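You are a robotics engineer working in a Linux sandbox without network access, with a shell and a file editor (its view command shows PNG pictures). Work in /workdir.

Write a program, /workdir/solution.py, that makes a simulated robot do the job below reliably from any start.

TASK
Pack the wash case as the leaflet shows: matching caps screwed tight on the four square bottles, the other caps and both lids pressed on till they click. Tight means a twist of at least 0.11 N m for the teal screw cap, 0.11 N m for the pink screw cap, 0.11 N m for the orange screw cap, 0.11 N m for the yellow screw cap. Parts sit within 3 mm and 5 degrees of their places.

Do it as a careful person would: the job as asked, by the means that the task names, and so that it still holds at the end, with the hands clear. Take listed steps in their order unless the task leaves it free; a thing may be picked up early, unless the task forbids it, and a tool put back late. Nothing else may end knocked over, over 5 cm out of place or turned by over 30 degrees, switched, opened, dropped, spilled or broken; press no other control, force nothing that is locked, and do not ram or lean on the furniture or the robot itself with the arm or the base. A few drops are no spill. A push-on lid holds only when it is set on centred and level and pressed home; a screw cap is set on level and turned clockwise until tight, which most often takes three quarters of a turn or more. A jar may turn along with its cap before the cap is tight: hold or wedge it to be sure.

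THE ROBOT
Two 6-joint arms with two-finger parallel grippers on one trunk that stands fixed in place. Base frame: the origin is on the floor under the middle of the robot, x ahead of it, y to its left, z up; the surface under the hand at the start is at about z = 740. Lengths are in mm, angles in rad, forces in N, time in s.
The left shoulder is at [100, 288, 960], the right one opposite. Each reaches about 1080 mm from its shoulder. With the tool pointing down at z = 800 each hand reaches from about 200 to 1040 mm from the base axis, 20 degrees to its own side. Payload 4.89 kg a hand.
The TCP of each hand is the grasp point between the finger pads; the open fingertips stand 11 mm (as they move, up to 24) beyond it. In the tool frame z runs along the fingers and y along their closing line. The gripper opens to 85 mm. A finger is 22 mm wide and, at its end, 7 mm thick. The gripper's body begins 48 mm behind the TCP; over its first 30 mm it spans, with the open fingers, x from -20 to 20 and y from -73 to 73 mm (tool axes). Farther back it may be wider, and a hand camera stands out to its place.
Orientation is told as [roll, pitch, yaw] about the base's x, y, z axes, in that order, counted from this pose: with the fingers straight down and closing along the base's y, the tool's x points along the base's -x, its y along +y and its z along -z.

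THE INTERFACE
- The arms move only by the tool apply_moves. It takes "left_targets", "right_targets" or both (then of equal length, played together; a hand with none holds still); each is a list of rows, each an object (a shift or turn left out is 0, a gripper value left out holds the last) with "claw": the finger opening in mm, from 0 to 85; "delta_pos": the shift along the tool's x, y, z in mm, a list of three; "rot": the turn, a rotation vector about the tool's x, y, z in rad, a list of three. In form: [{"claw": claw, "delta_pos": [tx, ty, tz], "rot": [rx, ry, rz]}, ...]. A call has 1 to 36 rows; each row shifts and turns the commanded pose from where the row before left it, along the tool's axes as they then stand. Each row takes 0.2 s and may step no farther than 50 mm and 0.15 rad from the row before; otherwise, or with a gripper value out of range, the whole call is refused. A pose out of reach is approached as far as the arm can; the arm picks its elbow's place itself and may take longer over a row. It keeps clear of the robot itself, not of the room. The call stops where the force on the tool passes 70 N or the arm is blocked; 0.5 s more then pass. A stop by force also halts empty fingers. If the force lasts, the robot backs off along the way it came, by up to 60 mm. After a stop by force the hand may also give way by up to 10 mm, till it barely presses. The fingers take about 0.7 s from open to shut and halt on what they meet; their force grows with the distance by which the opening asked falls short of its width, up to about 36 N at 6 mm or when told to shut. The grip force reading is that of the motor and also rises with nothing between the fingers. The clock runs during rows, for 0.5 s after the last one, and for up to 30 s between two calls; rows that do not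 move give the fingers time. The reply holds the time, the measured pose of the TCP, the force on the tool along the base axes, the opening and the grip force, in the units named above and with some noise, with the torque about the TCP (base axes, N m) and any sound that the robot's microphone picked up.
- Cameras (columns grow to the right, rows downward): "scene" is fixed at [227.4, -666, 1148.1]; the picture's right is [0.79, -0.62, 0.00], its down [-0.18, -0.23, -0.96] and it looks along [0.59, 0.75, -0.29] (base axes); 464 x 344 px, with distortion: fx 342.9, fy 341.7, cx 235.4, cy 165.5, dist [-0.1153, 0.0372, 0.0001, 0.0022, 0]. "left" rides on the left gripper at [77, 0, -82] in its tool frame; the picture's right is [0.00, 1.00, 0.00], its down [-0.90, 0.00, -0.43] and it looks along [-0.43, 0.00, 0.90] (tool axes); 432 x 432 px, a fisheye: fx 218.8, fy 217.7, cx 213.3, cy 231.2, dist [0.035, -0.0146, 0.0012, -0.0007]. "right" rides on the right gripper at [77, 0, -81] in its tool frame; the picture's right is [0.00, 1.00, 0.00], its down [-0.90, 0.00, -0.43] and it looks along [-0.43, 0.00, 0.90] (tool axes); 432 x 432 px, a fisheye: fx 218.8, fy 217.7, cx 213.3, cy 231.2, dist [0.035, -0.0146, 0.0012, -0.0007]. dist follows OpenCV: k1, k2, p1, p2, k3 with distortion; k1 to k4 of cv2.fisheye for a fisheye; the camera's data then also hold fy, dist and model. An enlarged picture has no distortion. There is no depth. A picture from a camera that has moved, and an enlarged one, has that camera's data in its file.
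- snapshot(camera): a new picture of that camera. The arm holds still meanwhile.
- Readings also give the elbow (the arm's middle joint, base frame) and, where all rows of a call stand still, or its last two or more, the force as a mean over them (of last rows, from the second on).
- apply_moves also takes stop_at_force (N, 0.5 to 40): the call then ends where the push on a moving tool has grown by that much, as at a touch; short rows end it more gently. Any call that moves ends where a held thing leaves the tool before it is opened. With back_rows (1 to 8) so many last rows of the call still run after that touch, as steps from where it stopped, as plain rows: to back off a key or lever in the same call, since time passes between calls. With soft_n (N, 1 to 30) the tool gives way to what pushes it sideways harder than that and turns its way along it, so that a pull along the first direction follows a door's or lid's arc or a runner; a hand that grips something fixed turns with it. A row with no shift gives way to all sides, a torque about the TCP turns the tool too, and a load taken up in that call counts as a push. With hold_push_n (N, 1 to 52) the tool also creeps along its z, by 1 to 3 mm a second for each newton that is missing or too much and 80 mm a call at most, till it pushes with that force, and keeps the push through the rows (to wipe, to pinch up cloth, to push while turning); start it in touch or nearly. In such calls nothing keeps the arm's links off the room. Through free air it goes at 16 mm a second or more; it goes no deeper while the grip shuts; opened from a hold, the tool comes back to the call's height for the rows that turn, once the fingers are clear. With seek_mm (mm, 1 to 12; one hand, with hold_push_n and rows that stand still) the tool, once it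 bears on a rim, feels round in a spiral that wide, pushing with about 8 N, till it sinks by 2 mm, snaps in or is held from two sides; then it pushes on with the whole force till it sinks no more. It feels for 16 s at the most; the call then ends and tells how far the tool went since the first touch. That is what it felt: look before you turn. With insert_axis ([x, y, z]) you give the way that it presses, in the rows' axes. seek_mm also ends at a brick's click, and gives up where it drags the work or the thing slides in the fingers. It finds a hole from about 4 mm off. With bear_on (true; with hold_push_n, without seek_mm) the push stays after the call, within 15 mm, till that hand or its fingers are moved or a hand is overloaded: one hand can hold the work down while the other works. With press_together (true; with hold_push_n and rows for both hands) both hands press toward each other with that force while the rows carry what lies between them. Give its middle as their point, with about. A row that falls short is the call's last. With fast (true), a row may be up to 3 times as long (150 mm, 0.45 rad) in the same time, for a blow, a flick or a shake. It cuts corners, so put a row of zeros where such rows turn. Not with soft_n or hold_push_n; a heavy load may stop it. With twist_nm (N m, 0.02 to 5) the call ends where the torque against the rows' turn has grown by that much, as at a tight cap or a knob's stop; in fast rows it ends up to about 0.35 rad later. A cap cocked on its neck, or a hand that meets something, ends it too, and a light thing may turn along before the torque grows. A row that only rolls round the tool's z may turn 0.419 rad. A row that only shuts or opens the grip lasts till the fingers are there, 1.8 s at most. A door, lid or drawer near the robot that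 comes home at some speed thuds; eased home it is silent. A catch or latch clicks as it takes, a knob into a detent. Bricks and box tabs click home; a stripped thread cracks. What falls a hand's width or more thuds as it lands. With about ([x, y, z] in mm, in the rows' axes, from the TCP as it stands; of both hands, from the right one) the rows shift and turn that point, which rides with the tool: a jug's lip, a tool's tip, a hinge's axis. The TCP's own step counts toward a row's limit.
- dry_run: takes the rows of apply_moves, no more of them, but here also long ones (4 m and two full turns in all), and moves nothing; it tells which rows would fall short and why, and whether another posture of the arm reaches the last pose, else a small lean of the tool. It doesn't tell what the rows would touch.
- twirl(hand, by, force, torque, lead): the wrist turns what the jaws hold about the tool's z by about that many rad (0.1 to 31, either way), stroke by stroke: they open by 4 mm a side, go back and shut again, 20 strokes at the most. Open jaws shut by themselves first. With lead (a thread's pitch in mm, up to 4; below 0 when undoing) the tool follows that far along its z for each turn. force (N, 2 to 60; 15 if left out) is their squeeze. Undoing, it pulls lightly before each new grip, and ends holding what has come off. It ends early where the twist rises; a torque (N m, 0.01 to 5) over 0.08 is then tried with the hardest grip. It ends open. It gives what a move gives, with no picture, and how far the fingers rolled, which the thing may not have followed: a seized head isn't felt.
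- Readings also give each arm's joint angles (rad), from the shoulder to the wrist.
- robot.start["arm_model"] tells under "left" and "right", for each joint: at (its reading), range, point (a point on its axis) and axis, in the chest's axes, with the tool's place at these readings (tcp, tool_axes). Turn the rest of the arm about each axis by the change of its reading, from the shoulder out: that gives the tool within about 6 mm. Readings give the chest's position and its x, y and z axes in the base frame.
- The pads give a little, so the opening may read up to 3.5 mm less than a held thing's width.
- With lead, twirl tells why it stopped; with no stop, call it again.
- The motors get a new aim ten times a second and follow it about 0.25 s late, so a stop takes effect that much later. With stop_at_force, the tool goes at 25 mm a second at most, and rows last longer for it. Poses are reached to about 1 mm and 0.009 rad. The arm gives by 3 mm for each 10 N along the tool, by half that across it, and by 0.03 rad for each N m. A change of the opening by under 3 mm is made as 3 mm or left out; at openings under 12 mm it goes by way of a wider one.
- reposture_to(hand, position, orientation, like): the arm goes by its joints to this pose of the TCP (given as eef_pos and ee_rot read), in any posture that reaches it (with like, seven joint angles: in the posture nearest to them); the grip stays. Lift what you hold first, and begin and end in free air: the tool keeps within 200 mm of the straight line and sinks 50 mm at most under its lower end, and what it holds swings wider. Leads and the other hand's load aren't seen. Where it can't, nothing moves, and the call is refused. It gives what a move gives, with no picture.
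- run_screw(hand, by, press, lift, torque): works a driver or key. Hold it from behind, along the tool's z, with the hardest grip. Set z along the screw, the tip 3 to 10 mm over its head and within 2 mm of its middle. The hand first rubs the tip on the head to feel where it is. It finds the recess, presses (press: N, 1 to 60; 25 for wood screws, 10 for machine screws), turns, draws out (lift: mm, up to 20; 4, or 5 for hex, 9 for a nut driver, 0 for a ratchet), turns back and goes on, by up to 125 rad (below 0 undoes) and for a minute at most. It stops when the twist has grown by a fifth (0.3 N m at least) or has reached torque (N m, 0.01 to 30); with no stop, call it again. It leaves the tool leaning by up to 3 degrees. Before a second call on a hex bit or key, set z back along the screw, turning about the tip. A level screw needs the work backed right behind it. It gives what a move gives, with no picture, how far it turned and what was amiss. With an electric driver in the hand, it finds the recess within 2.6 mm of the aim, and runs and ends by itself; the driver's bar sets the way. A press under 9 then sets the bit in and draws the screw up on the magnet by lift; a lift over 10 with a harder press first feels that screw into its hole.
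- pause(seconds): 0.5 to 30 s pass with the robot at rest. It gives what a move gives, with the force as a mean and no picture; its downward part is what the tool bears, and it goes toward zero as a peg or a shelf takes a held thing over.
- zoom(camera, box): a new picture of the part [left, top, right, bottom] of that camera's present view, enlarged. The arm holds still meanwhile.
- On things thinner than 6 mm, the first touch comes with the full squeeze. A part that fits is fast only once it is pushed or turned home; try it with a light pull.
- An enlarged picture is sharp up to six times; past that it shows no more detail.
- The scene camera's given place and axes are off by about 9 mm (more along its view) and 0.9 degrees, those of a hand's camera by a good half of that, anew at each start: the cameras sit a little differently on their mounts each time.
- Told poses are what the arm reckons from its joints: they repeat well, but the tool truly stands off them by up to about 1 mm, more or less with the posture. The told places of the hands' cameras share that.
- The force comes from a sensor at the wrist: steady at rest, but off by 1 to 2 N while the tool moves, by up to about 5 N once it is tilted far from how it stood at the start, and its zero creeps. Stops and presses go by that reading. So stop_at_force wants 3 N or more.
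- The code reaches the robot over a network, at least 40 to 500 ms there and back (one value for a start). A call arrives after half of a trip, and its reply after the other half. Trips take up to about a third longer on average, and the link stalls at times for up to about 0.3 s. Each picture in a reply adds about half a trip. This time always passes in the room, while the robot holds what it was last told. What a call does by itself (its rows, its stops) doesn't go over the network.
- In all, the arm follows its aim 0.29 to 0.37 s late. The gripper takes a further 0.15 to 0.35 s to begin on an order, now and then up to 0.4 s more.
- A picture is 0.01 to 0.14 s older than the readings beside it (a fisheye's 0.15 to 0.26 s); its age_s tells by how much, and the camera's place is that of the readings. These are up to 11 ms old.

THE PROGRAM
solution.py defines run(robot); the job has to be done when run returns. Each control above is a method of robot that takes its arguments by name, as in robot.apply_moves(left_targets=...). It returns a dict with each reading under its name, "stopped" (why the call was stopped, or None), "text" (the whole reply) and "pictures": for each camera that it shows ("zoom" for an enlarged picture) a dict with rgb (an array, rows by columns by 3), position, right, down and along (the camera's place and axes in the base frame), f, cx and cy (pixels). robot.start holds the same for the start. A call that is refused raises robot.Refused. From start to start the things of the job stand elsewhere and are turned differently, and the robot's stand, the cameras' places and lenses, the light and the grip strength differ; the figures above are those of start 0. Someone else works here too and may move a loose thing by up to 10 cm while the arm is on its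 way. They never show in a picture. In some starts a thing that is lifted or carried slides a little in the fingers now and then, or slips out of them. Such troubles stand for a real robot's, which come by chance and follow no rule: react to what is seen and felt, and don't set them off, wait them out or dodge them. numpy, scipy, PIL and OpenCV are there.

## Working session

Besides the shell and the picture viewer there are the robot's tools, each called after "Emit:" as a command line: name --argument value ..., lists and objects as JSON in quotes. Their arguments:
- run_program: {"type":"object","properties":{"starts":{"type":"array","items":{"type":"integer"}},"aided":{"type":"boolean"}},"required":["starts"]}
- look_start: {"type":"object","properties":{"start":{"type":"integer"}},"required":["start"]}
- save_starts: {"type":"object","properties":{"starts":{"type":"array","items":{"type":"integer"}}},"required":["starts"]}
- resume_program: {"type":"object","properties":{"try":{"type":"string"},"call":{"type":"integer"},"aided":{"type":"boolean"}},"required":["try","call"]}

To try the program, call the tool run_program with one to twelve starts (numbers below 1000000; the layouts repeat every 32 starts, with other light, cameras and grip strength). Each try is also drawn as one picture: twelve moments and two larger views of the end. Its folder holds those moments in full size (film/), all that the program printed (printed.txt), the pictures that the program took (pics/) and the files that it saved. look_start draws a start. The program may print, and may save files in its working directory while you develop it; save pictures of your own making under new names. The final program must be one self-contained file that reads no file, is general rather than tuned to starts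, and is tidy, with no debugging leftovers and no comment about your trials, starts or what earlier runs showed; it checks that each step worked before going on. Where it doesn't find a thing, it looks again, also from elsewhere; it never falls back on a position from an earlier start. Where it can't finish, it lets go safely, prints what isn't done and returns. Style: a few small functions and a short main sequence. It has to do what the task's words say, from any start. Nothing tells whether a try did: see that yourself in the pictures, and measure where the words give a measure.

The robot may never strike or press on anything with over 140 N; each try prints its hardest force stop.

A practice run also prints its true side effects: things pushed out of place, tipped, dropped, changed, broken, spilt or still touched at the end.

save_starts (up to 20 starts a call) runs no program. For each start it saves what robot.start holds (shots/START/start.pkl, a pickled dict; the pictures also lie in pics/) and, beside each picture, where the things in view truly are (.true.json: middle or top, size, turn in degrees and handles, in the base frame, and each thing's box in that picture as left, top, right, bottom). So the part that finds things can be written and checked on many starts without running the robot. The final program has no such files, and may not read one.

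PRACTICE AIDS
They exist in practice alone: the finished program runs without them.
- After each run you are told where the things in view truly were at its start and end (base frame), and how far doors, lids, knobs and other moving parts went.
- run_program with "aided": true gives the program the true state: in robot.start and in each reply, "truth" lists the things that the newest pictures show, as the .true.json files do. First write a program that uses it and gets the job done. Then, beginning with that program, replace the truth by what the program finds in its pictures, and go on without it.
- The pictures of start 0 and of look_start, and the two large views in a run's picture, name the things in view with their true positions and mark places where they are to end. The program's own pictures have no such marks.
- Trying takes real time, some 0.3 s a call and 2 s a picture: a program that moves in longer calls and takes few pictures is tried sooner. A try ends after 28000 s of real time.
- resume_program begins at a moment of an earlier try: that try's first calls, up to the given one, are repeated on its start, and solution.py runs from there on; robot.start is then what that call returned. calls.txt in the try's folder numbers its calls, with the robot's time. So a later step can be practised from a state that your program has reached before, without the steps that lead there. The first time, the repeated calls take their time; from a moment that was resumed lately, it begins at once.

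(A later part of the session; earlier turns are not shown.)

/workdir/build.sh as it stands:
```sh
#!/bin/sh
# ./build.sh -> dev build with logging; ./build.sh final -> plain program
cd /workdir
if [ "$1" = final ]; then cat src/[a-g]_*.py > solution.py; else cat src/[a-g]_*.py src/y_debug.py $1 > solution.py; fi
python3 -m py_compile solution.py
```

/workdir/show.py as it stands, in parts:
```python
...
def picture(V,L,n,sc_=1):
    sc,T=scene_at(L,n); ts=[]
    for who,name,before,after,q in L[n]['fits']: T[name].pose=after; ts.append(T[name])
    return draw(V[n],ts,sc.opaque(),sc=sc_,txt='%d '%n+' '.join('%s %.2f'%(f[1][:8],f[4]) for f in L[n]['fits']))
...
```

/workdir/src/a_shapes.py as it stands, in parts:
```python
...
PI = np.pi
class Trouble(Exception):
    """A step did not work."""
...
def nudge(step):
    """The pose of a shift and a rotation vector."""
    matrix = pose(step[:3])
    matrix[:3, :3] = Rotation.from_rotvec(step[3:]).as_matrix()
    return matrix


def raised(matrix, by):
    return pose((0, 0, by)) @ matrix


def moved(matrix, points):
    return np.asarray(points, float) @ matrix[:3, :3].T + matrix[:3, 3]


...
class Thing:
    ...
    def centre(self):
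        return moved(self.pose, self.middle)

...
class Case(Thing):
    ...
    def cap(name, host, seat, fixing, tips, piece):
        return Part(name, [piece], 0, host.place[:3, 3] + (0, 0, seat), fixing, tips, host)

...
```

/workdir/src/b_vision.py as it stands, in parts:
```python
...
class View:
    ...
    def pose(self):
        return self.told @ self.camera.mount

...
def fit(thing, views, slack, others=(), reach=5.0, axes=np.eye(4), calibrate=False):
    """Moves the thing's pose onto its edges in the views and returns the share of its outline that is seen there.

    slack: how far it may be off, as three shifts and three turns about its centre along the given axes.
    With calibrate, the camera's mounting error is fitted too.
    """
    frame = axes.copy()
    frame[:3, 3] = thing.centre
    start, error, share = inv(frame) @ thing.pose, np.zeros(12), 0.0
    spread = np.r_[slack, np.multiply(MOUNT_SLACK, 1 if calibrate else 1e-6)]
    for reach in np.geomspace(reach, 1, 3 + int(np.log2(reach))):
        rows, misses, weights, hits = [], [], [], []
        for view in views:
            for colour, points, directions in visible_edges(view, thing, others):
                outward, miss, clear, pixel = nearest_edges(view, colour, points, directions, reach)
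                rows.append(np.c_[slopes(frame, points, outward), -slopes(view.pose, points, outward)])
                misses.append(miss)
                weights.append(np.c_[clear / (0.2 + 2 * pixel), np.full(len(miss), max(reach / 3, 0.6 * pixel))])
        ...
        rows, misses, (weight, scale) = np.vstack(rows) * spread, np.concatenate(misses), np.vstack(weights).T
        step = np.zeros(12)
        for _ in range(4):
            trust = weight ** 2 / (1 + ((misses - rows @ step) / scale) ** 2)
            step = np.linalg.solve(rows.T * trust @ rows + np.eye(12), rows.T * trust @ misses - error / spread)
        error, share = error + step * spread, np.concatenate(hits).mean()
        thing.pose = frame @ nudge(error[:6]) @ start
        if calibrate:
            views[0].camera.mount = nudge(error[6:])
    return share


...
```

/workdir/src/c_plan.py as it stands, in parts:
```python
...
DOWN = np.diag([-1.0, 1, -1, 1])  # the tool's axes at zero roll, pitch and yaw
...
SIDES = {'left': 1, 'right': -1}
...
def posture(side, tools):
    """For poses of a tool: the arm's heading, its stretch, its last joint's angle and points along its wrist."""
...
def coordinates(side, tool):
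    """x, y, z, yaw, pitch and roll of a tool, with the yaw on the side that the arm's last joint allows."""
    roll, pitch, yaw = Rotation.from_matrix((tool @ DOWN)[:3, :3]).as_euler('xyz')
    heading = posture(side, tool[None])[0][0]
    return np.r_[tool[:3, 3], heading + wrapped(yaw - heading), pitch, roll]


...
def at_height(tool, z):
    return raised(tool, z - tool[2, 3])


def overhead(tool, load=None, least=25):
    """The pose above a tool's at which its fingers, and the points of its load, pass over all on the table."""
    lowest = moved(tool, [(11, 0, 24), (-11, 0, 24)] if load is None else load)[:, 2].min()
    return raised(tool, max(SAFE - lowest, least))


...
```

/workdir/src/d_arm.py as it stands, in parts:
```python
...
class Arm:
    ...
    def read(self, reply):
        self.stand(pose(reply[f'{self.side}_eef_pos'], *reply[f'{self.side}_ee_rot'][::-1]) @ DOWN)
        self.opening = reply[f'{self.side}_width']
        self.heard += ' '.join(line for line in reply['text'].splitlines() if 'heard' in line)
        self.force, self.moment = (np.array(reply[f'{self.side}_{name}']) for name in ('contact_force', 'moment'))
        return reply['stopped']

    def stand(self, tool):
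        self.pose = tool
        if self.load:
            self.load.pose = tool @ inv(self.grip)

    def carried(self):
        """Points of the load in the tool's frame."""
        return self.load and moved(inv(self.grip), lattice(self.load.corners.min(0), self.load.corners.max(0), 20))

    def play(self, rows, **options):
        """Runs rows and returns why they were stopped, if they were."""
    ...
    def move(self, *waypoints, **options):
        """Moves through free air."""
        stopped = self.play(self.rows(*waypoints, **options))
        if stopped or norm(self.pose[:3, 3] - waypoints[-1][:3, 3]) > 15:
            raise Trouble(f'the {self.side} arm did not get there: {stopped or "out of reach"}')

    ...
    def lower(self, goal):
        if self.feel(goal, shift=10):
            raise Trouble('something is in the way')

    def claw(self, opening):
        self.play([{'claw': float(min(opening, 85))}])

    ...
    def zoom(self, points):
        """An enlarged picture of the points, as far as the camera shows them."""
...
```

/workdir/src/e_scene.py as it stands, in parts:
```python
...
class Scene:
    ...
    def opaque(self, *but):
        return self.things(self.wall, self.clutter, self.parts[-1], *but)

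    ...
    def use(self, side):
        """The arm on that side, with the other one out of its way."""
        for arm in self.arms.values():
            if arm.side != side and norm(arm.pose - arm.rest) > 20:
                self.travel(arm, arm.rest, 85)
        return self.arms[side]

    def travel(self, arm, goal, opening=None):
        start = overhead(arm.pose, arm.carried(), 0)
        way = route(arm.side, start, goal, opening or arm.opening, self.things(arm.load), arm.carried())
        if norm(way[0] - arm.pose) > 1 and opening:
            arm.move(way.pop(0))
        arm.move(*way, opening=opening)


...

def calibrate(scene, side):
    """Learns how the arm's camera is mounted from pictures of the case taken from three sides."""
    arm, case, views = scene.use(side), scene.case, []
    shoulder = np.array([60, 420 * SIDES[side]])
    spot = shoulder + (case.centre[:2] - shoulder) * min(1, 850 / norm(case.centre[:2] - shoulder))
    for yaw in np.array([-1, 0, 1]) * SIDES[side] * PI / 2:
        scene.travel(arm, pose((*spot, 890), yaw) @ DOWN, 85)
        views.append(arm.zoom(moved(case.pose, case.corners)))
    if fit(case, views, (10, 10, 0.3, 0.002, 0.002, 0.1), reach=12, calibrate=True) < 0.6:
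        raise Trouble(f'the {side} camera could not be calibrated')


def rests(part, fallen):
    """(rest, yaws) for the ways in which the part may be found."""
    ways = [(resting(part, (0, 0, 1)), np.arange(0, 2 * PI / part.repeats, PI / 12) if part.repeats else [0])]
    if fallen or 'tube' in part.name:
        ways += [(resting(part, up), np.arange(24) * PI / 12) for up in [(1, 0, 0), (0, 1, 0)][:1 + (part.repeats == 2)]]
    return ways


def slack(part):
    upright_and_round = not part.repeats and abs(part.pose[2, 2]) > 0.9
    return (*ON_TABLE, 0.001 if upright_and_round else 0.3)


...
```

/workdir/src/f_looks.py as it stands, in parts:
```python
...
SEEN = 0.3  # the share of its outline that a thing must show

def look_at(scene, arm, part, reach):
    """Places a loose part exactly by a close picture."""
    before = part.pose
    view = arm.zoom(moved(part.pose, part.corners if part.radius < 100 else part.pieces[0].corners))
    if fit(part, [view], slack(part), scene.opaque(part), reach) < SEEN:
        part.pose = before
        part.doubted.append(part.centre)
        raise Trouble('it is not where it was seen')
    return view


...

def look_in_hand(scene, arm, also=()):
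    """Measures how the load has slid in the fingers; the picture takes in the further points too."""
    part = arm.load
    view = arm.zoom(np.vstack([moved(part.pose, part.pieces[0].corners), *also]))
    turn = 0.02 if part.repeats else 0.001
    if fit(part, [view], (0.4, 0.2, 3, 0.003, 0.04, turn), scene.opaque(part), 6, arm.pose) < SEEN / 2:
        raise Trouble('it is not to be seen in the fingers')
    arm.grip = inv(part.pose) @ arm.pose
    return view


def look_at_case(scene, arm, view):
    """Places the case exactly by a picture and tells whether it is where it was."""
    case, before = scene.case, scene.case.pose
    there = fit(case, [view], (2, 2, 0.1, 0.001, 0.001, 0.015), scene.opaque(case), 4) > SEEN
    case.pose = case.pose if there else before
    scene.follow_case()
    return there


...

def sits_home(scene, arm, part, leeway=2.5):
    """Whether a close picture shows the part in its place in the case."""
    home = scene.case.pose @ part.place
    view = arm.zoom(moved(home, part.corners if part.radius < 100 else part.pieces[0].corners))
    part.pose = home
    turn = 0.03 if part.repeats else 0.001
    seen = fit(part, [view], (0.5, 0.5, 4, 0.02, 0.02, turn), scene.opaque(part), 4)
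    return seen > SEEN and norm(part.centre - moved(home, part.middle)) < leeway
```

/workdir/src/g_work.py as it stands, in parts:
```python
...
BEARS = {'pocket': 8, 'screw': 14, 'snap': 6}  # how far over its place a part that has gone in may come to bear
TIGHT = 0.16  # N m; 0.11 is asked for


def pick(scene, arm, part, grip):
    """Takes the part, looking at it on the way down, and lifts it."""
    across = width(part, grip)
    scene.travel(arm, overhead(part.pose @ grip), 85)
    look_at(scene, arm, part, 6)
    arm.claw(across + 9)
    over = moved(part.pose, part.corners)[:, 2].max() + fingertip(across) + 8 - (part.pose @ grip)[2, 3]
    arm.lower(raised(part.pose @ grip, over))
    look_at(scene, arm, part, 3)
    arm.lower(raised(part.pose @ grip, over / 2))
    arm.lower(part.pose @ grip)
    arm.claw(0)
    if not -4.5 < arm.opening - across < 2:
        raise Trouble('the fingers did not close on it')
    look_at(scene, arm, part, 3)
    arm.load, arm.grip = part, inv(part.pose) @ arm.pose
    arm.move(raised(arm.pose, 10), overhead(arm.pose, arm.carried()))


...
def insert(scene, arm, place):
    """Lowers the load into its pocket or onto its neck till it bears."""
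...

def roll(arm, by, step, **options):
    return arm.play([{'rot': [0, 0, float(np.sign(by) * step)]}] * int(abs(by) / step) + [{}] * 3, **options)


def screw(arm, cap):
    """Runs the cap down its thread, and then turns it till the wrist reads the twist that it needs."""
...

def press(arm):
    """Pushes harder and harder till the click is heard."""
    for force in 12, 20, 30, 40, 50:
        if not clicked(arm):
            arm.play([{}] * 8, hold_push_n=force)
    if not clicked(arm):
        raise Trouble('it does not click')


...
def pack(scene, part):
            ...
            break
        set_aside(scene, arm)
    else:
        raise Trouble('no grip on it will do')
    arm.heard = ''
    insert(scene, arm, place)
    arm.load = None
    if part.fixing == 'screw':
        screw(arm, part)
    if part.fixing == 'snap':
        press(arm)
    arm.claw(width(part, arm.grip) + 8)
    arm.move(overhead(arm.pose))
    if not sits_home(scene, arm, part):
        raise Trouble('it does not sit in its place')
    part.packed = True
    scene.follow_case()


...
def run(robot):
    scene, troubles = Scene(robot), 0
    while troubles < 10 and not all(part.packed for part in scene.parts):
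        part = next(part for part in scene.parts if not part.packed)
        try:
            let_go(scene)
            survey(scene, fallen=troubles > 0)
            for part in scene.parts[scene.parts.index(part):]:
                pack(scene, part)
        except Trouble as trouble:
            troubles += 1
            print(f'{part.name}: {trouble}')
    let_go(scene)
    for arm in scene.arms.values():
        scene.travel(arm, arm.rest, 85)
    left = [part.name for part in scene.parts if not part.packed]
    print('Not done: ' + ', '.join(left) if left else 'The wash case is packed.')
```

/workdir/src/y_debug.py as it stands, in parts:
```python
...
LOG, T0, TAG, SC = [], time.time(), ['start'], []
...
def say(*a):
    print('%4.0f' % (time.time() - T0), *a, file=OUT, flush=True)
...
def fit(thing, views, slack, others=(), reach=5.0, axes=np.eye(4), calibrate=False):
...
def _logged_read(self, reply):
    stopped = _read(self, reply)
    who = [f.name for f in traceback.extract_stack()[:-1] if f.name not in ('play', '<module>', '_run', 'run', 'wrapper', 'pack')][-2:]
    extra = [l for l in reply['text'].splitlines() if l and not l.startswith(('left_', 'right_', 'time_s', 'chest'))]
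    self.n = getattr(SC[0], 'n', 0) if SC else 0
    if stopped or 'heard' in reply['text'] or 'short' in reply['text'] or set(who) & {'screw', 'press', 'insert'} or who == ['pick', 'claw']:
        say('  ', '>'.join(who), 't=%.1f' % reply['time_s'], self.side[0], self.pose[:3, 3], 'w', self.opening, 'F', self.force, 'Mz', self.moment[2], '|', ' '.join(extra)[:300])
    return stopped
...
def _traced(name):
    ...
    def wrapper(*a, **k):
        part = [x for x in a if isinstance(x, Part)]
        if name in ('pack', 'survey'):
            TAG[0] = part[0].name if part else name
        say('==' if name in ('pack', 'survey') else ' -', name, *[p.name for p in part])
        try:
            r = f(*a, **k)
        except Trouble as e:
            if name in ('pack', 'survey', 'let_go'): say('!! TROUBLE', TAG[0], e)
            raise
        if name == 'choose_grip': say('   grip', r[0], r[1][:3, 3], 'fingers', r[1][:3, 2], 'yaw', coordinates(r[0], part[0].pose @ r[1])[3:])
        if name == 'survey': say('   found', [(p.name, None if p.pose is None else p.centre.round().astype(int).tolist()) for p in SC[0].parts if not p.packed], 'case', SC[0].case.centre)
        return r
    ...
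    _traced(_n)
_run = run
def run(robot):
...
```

```bash
cd /workdir && python3 - <<'E'
f='src/e_scene.py'; s=open(f).read()
a=s.index("def calibrate("); b=s.index("def rests(")
s=s[:a]+'''def calibrate(scene, side):
    """Learns how the arm's camera is mounted from pictures of the case, taken from three sides at two heights."""
    arm, case, views = scene.use(side), scene.case, []
    shoulder = np.array([60, 420 * SIDES[side]])
    way = case.centre[:2] - shoulder
    spot = shoulder + way * min(1, 875 / norm(way))
    for z, turn in (930, -1), (930, 0), (930, 1), (808, 1), (808, 0), (808, -1):
        tool = pose((*spot, z), np.arctan2(way[1], way[0]) + turn * 2 * PI / 3) @ DOWN
        arm.move(tool) if views else scene.travel(arm, tool, 85)
        views.append(arm.zoom(moved(case.pose, case.corners)))
    fit(case, views[:3], (10, 10, 0.3, 0.002, 0.002, 0.1), reach=12, calibrate=True)
    if fit(case, views, (10, 10, 0.3, 0.002, 0.002, 0.1), reach=4, calibrate=True) < 0.6:
        raise Trouble(f'the {side} camera could not be calibrated')


'''+s[b:]
open(f,'w').write(s)

f='src/b_vision.py'; s=open(f).read()
s=s.replace("""    start, error, share = inv(frame) @ thing.pose, np.zeros(12), 0.0
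""","""    start, mount, error, share = inv(frame) @ thing.pose, views[0].camera.mount, np.zeros(12), 0.0
""").replace("views[0].camera.mount = nudge(error[6:])","views[0].camera.mount = mount @ nudge(error[6:])")
open(f,'w').write(s)

f='src/f_looks.py'; s=open(f).read()
s=s.replace('''def look_at(scene, arm, part, reach):
    """Places a loose part exactly by a close picture."""
    before = part.pose
    view = arm.zoom(moved(part.pose, part.corners if part.radius < 100 else part.pieces[0].corners))
    if fit(part, [view], slack(part), scene.opaque(part), reach) < SEEN:
''','''def coloured(part):
    """The corners of what a picture shows of the part."""
    return moved(part.pose, np.vstack([piece.corners for piece in part.pieces if piece.colour]))


def look_at(scene, arm, part, reach):
    """Places a loose part exactly by a close picture."""
    before, view = part.pose, arm.zoom(coloured(part))
    if fit(part, [view], slack(part), scene.opaque(part), reach) < SEEN:
''')
a=s.index("def look_in_hand("); b=s.index("def look_at_case(")
s=s[:a]+'''def look_at_grip(scene, arm, part, grip):
    """Measures the grip on a part that still rests where it was taken: the pads have centred and squared it."""
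    off = inv(arm.pose) @ part.pose @ grip
    part.pose = arm.pose @ nudge((off[0, 3], 0, off[2, 3], 0, off[0, 2], 0)) @ inv(grip)
    level = pose(yaw=coordinates(arm.side, arm.pose)[3])
    if fit(part, [arm.zoom(coloured(part))], (1, 0.05, 0.05, 0.001, 0.001, 0.001), scene.opaque(part), 2, level) < SEEN / 2:
        raise Trouble('it is not to be seen in the fingers')
    arm.grip = inv(part.pose) @ arm.pose


def look_in_hand(scene, arm, also=()):
    """Measures whether the load has slid in the fingers; the picture takes in the further points too."""
    part = arm.load
    view = arm.zoom(np.vstack([coloured(part), *also]))
    before = coloured(part)
    if fit(part, [view], (0.4, 0.05, 3, 0.001, 0.04, 0.001), scene.opaque(part), 6, arm.pose) < SEEN / 2:
        raise Trouble('it is not to be seen in the fingers')
    if norm(coloured(part) - before, axis=1).max() > 1.2:
        arm.grip = inv(part.pose) @ arm.pose
    arm.stand(arm.pose)
    return view


'''+s[b:]
a=s.index("def sits_home(")
s=s[:a]+'''def offset_from_home(scene, arm, part):
    """How far from its place in the case a close picture shows the part; inf if it does not show it there."""
    part.pose = scene.case.pose @ part.place
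    home, view = part.centre, arm.zoom(coloured(part))
    seen = fit(part, [view], (0.5, 0.5, 4, 0.02, 0.02, 0.03 if part.repeats else 0.001), scene.opaque(part), 4)
    return norm(part.centre - home) if seen > SEEN else np.inf
'''
open(f,'w').write(s)

f='src/g_work.py'; s=open(f).read()
s=s.replace('''def pick(scene, arm, part, grip):
    """Takes the part, looking at it on the way down, and lifts it."""''','''def take(scene, arm, part, grip):
    """Closes the fingers on the part, looking at it on the way down."""''')
s=s.replace('''    look_at(scene, arm, part, 3)
    arm.load, arm.grip = part, inv(part.pose) @ arm.pose
    arm.move(raised(arm.pose, 10), overhead(arm.pose, arm.carried()))
''','''    look_at_grip(scene, arm, part, grip)
''')
s=s.replace('''        pick(scene, arm, part, grip)
''','''        take(scene, arm, part, grip)
        arm.load = part
        arm.move(raised(arm.pose, 10), overhead(arm.pose, arm.carried()))
''')
s=s.replace("if not sits_home(scene, arm, part):","if offset_from_home(scene, arm, part) > 2.5:")
a=s.index("def roll("); b=s.index("def press(")
s=s[:a]+'''def screw(scene, arm, cap):
    """Runs the cap down its thread, and then turns it in small steps till the wrist reads the twist that it needs."""
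    if not arm.read(arm.robot.twirl(hand=arm.side, by=25, force=25, torque=TIGHT, lead=4)):
        raise Trouble('it turns without taking hold')
    down = (scene.case.pose @ cap.place @ arm.grip)[2, 3] + 1
    arm.lower(at_height(arm.pose, down) @ pose(yaw=-0.4 * (posture(arm.side, arm.pose[None])[2][0] < -2)))
    unloaded = arm.moment[2]
    arm.claw(0)
    arm.play([{'rot': [0, 0, 0.008]}] * 30, twist_nm=TIGHT / 2)
    for _ in range(12):
        arm.play([{'rot': [0, 0, 0.006]}, {}, {}])
        if arm.moment[2] - unloaded > TIGHT:
            return
    raise Trouble('it does not get tight')


'''+s[b:]
s=s.replace("        screw(arm, part)","        screw(scene, arm, part)")
s=s.replace("while troubles < 10","while troubles < MOST_TROUBLES").replace("TIGHT = 0.16","MOST_TROUBLES = 10\nTIGHT = 0.16")
open(f,'w').write(s)
f='src/y_debug.py'; s=open(f).read()
s=s.replace("'chest'))]","'chest', 'left joints', 'right joints'))]").replace(" or who == ['pick', 'claw']","")
s=s.replace("_run = run","MOST_TROUBLES = 2\n_run = run")
s=s.replace("        if name == 'survey':","        if name == 'survey': say('   mounts', [np.r_[a.camera.mount[:3, 3], 1000 * Rotation.from_matrix(a.camera.mount[:3, :3]).as_rotvec()] for a in SC[0].arms.values()])\n        if name == 'survey':")
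open(f,'w').write(s)
E
python3 - <<'E'
import sys; sys.path.insert(0,'/workdir')
from lib import *
# sign of the last joint against a clockwise turn of the tool
t=pose((700,300,900))@DOWN
print(posture('left',np.array([t,t@pose(yaw=0.5)]))[2], posture('right',np.array([t,t@pose(yaw=0.5)]))[2])
t2=t@nudge((0,0,0,0,.01,0)); print((inv(t)@t2)[0,2])
E
./build.sh
```

```text
[-0.022 -0.522] [-0.705 -1.205]
0.009999833334166664
```

Emit:
run_program --starts '[26,100]'

```text
start 26: the program ran to its end; ended at 365 s after 175 calls; force stops 0; side effects: none; picture: runs/016_start26/film.png
truly, at the start (base frame, mm): wash case middle [582.0, -14.0, 754.0], turned 176.0 degrees; shampoo bottle middle [572.0, 327.0, 776.0], turned -160.0 degrees; conditioner bottle middle [813.0, 305.0, 776.0], turned 72.0 degrees; shower gel bottle middle [644.0, 364.0, 776.0], turned 169.0 degrees; lotion bottle middle [657.0, 114.0, 776.0], turned 123.0 degrees; spray bottle middle [771.0, 180.0, 777.0], turned -145.0 degrees; cream pot middle [451.0, 119.0, 762.0], turned -165.0 degrees; travel toothbrush middle [702.0, 260.0, 785.0], turned -108.0 degrees; lip balm middle [752.0, 425.0, 771.0], turned 170.0 degrees; soap case middle [584.0, 403.0, 769.0], turned 29.0 degrees; teal screw cap middle [729.0, 127.0, 749.0], turned 74.0 degrees; pink screw cap middle [751.0, 329.0, 749.0], turned 47.0 degrees; orange screw cap middle [639.0, 240.0, 749.0], turned -50.0 degrees; yellow screw cap middle [852.0, 392.0, 749.0], turned -15.0 degrees; purple spray cap middle [837.0, -44.0, 753.0], turned 90.0 degrees; white pot lid middle [790.0, 97.0, 747.0], turned -102.0 degrees
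truly, at the end (base frame, mm): wash case middle [582.0, -14.0, 754.0], turned 176.0 degrees; shampoo bottle middle [667.0, -50.0, 782.0], turned 176.0 degrees; conditioner bottle middle [608.0, -46.0, 782.0], turned 86.0 degrees; shower gel bottle middle [550.0, -42.0, 782.0], turned 176.0 degrees; lotion bottle middle [493.0, -38.0, 782.0], turned 87.0 degrees; spray bottle middle [771.0, 180.0, 777.0], turned -145.0 degrees; cream pot middle [451.0, 119.0, 762.0], turned -165.0 degrees; travel toothbrush middle [702.0, 260.0, 785.0], turned -107.0 degrees; lip balm middle [752.0, 425.0, 771.0], turned 170.0 degrees; soap case middle [584.0, 403.0, 769.0], turned 29.0 degrees; teal screw cap middle [686.0, 215.0, 749.0], turned 75.0 degrees; pink screw cap middle [751.0, 329.0, 749.0], turned 47.0 degrees; orange screw cap middle [639.0, 240.0, 749.0], turned -50.0 degrees; yellow screw cap middle [852.0, 392.0, 749.0], turned -15.0 degrees; purple spray cap middle [837.0, -44.0, 753.0], turned 90.0 degrees; white pot lid middle [790.0, 97.0, 747.0], turned -102.0 degrees
teal screw cap: it is not where it was seen
teal screw cap: something is in the way
Not done: teal screw cap, pink screw cap, orange screw cap, yellow screw cap, toothbrush, cream pot, spray bottle, soap case, lip balm, green tube cap, white pot lid, purple spray cap, clear lid

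start 100: the program ran to its end; ended at 1140 s after 502 calls; force stops 0; side effects: none; picture: runs/016_start100/film.png
truly, at the start (base frame, mm): wash case middle [677.0, -67.0, 754.0], turned -16.0 degrees; shampoo bottle middle [599.0, 73.0, 776.0], turned 153.0 degrees; conditioner bottle middle [790.0, 338.0, 776.0], turned -42.0 degrees; shower gel bottle middle [686.0, 68.0, 776.0], turned 83.0 degrees; lotion bottle middle [652.0, 180.0, 776.0], turned 125.0 degrees; spray bottle middle [879.0, 254.0, 777.0], turned 132.0 degrees; cream pot middle [665.0, 350.0, 762.0], turned -57.0 degrees; travel toothbrush middle [857.0, 323.0, 785.0], turned -104.0 degrees; lip balm middle [770.0, 437.0, 771.0], turned 157.0 degrees; soap case middle [819.0, 201.0, 769.0], turned 140.0 degrees; teal screw cap middle [738.0, 251.0, 749.0], turned -166.0 degrees; pink screw cap middle [834.0, -199.0, 749.0], turned 173.0 degrees; orange screw cap middle [903.0, -23.0, 749.0], turned 61.0 degrees; yellow screw cap middle [817.0, 121.0, 749.0], turned -175.0 degrees; purple spray cap middle [888.0, 56.0, 753.0], turned -148.0 degrees; white pot lid middle [732.0, 148.0, 747.0], turned -150.0 degrees
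truly, at the end (base frame, mm): wash case middle [677.0, -66.0, 754.0], turned -16.0 degrees; shampoo bottle middle [600.0, -14.0, 782.0], turned 164.0 degrees; conditioner bottle middle [656.0, -30.0, 782.0], turned -16.0 degrees; shower gel bottle middle [712.0, -45.0, 782.0], turned 74.0 degrees; lotion bottle middle [768.0, -61.0, 782.0], turned 74.0 degrees; spray bottle middle [574.0, -71.0, 783.0], turned 158.0 degrees; cream pot middle [628.0, -85.0, 768.0], turned -120.0 degrees; travel toothbrush middle [678.0, -100.0, 791.0], turned -165.0 degrees; lip balm middle [718.0, -111.0, 777.0], turned -83.0 degrees; soap case middle [762.0, -123.0, 775.0], turned -16.0 degrees; teal screw cap middle [600.0, -14.0, 815.0], turned 165.0 degrees; pink screw cap middle [656.0, -30.0, 815.0], turned -27.0 degrees; orange screw cap middle [712.0, -45.0, 815.0], turned -132.0 degrees; yellow screw cap middle [768.0, -61.0, 815.0], turned -60.0 degrees; purple spray cap middle [574.0, -71.0, 813.0], turned 60.0 degrees; white pot lid middle [628.0, -85.0, 790.0], turned -123.0 degrees
The wash case is packed.
```

```bash
cd /workdir && grep -E "mounts" runs/016_start*/log.txt | cut -c1-200; awk '/== pack teal/{p=1} p{print}' runs/016_start26/log.txt | grep -v found | cut -c1-200 | head -30; echo; grep -E "look_at_grip|look_in_hand|offset_from" runs/016_start100/log.txt | awk '{$1="";$2=""; print}' | sed 's/ at \[.*//; s/look_//; s/offset_from_//' | cut -c1-100 | head -48
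```

```text
runs/016_start100/log.txt:  83    mounts [array([ 4.93, -4.2 ,  9.9 ,  2.84, -2.76, -1.01]), array([ 2.32,  2.01, 12.98,  3.52, -6.9 , -4.47])]
runs/016_start26/log.txt:  89    mounts [array([ 1.63,  2.32, -1.93, -3.82,  8.48,  3.01]), array([-1.31, -7.01, -0.34, -3.58, -7.46, -3.13])]
runs/016_start26/log.txt: 318    mounts [array([ 1.63,  2.32, -1.93, -3.82,  8.48,  3.01]), array([-1.31, -7.01, -0.34, -3.58, -7.46, -3.13])]
 261 == pack teal screw cap
 261  - choose_grip teal screw cap
 261    grip left [-0.    0.   27.32] fingers [ 0.  0. -1.] yaw [0.26 0.   0.  ]
 270    FIT look_at teal screw cap #46 q=0.69 d [-0.33  0.28 -0.  ] deg [ 0. -0.  0.] at [727.1 127.7 749. ]
 275    FIT look_at teal screw cap #47 q=0.00 d [0. 0. 0.] deg [0. 0. 0.] at [727.1 127.7 749. ]
 275 !! TROUBLE teal screw cap it is not where it was seen
 275  - let_go
 277 == survey
 308    FIT find_case wash case #51 q=0.74 d [ 0.89 -1.36 -0.04] deg [-0.01  0.    1.22] at [580.9 -13.4 753.9]
 318    mounts [array([ 1.63,  2.32, -1.93, -3.82,  8.48,  3.01]), array([-1.31, -7.01, -0.34, -3.58, -7.46, -3.13])]
 318 == pack teal screw cap
 318  - find_open_end teal screw cap
 327    FIT look_at teal screw cap #58 q=0.87 d [ 0.34 -0.42  0.  ] deg [-0. -0. -0.] at [684.9 214.9 749. ]
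 327    hollow 18.0 0.03
 327  - choose_grip teal screw cap
 327    grip left [ 0.   -0.   27.32] fingers [ 0.  0. -1.] yaw [-0. -0. -0.]
 329    FIT look_at teal screw cap #59 q=0.68 d [-0.78  0.53 -0.  ] deg [ 0. -0. -0.] at [684.2 215.5 749. ]
 333    FIT look_at teal screw cap #60 q=0.58 d [-0.04  0.24 -0.01] deg [ 0. -0. -0.] at [684.1 215.7 749. ]
 336    lower>feel t=355.4 l [684.5 215.8 771. ] w 34.4 F [-0.1 -0.8  0.7] Mz 0.0 | stopped in row 4 (left hand): the force on the tool changed by as much as was asked; the commanded pose now lies on 
 336 !! TROUBLE teal screw cap something is in the way
 336  - let_go
 342 END

  at_grip shampoo bottle #24 q=0.51 d [ 0.19 -0.03 0. ] deg [0.01 0. 0.01]
  in_hand shampoo bottle #25 q=0.55 d [-0.13 -0.01 0.09] deg [-0.01 0.02 -0. ]
  in_hand shampoo bottle #26 q=0.53 d [-0.06 -0.03 0.05] deg [-0. 0.37 -0.01]
  home shampoo bottle #27 q=0.95 d [-0.13 -0.7 -0.36] deg [ 0.24 -0.36 0.41]
  at_grip conditioner bottle #30 q=0.63 d [ 0.3 -0.01 -0.01] deg [ 0.01 -0.01 0. ]
  in_hand conditioner bottle #31 q=0.65 d [-0.09 -0.01 0.1 ] deg [-0. 0.05 -0. ]
  in_hand conditioner bottle #32 q=0.64 d [-0.1 -0.03 0.09] deg [-0. 0.44 -0.01]
  home conditioner bottle #33 q=0.92 d [-0.54 -0.27 -0.32] deg [ 0.24 -0.15 0.07]
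  at_grip shower gel bottle #36 q=0.51 d [ 0.56 -0.01 -0.01] deg [0.01 0.01 0. ]
  in_hand shower gel bottle #37 q=0.77 d [-0.01 -0.01 0.33] deg [-0. 0.05 -0. ]
  in_hand shower gel bottle #38 q=0.47 d [-0.23 -0.01 0.44] deg [-0. 0.77 -0. ]
  home shower gel bottle #39 q=0.67 d [-0.26 -0.28 0.34] deg [0.3 0.18 0.32]
  at_grip lotion bottle #42 q=0.64 d [ 0.06 -0.01 -0.03] deg [-0.01 -0.01 0. ]
  in_hand lotion bottle #43 q=0.79 d [-0.12 -0. 0.41] deg [ 0. -0.05 -0. ]
  in_hand lotion bottle #44 q=0.73 d [-0.83 -0. 1.27] deg [-0. 0.48 -0. ]
  home lotion bottle #45 q=0.73 d [-0.31 0.62 -0.23] deg [-0.63 0.79 0.02]
  at_grip teal screw cap #48 q=0.54 d [ 0.18 -0.01 -0.01] deg [ 0. 0. -0.]
  in_hand teal screw cap #49 q=0.72 d [-0.09 -0. 0.14] deg [0. 0.26 0. ]
  in_hand teal screw cap #50 q=0.73 d [ 0.04 -0.01 0.25] deg [0. 0.12 0. ]
  home teal screw cap #51 q=0.97 d [-0.29 -0.34 -1.02] deg [ 0.24 -0.53 -0. ]
  at_grip pink screw cap #54 q=0.36 d [-0.27 0.01 -0. ] deg [ 0. -0. -0.]
  in_hand pink screw cap #55 q=0.97 d [-0.05 0. 0.28] deg [-0. -0.19 -0. ]
  in_hand pink screw cap #56 q=0.92 d [-0.1 0.01 0.28] deg [-0. -0.56 0. ]
  home pink screw cap #57 q=1.00 d [ 0.03 0.33 -0.43] deg [-0.04 0.12 0. ]
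  at_grip orange screw cap #60 q=0.54 d [-0.04 0.01 -0.01] deg [ 0. -0. 0.]
  in_hand orange screw cap #61 q=0.85 d [-0.31 -0.01 0.42] deg [ 0. -1.49 0. ]
  at_grip orange screw cap #64 q=0.56 d [ 0.31 -0. -0.01] deg [ 0. -0. -0.]
  in_hand orange screw cap #65 q=0.79 d [-0.03 -0. 0.47] deg [-0. -0.03 0. ]
  in_hand orange screw cap #66 q=0.63 d [ 0. -0.01 0.25] deg [-0. -0.37 -0. ]
  home orange screw cap #67 q=0.91 d [-0.33 -0.11 -0.28] deg [ 0.17 -0.35 0. ]
  at_grip yellow screw cap #70 q=0.87 d [-0.01 0. -0.01] deg [0. 0. 0.]
  in_hand yellow screw cap #71 q=0.94 d [-0.04 -0. 0.91] deg [ 0. -0.12 -0. ]
  in_hand yellow screw cap #72 q=0.85 d [-0.06 -0. 0.73] deg [ 0. -0.59 -0. ]
  home yellow screw cap #73 q=1.00 d [0.26 0.07 0.17] deg [-0.08 -0.04 -0. ]
  at_grip toothbrush #76 q=0.68 d [ 0.19 -0.05 0. ] deg [-0.03 -0. -0. ]
  in_hand toothbrush #77 q=0.75 d [ 0. -0.01 -1.04] deg [ 0.01 0.01 -0. ]
  in_hand toothbrush #78 q=0.31 d [ 0.01 -0.01 1.17] deg [ 0. -1.47 0. ]
  home toothbrush #79 q=0.61 d [0. 0.04 0.94] deg [ 0.07 0.07 -0. ]
  at_grip cream pot #82 q=0.44 d [ 0.66 -0.06 -0.01] deg [ 0. 0. -0.]
  in_hand cream pot #83 q=0.45 d [-0.06 -0.01 0.5 ] deg [-0. 1.11 0. ]
  in_hand cream pot #84 q=0.51 d [-0.46 -0.02 0.58] deg [-0. 0.21 0. ]
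  home cream pot #85 q=0.53 d [-0.3 -0.19 -0.04] deg [ 1.76 -0.7 0. ]
  at_grip spray bottle #88 q=0.57 d [ 0.41 -0.03 -0. ] deg [ 0. -0. -0.]
  in_hand spray bottle #89 q=0.75 d [ 0.01 -0.02 -0.02] deg [-0.01 -0.42 0. ]
  in_hand spray bottle #90 q=0.69 d [-0.02 -0.02 -0.01] deg [-0.01 -0.36 0. ]
  in_hand spray bottle #91 q=0.68 d [ 0. -0.02 -0.01] deg [-0. -0.32 0. ]
  home spray bottle #92 q=0.59 d [1.23 0.42 1.62] deg [-0.36 1.32 -0. ]
  at_grip soap case #95 q=1.00 d [ 0.06 0.07 -0.01] deg [-0. 0. -0.03]
```

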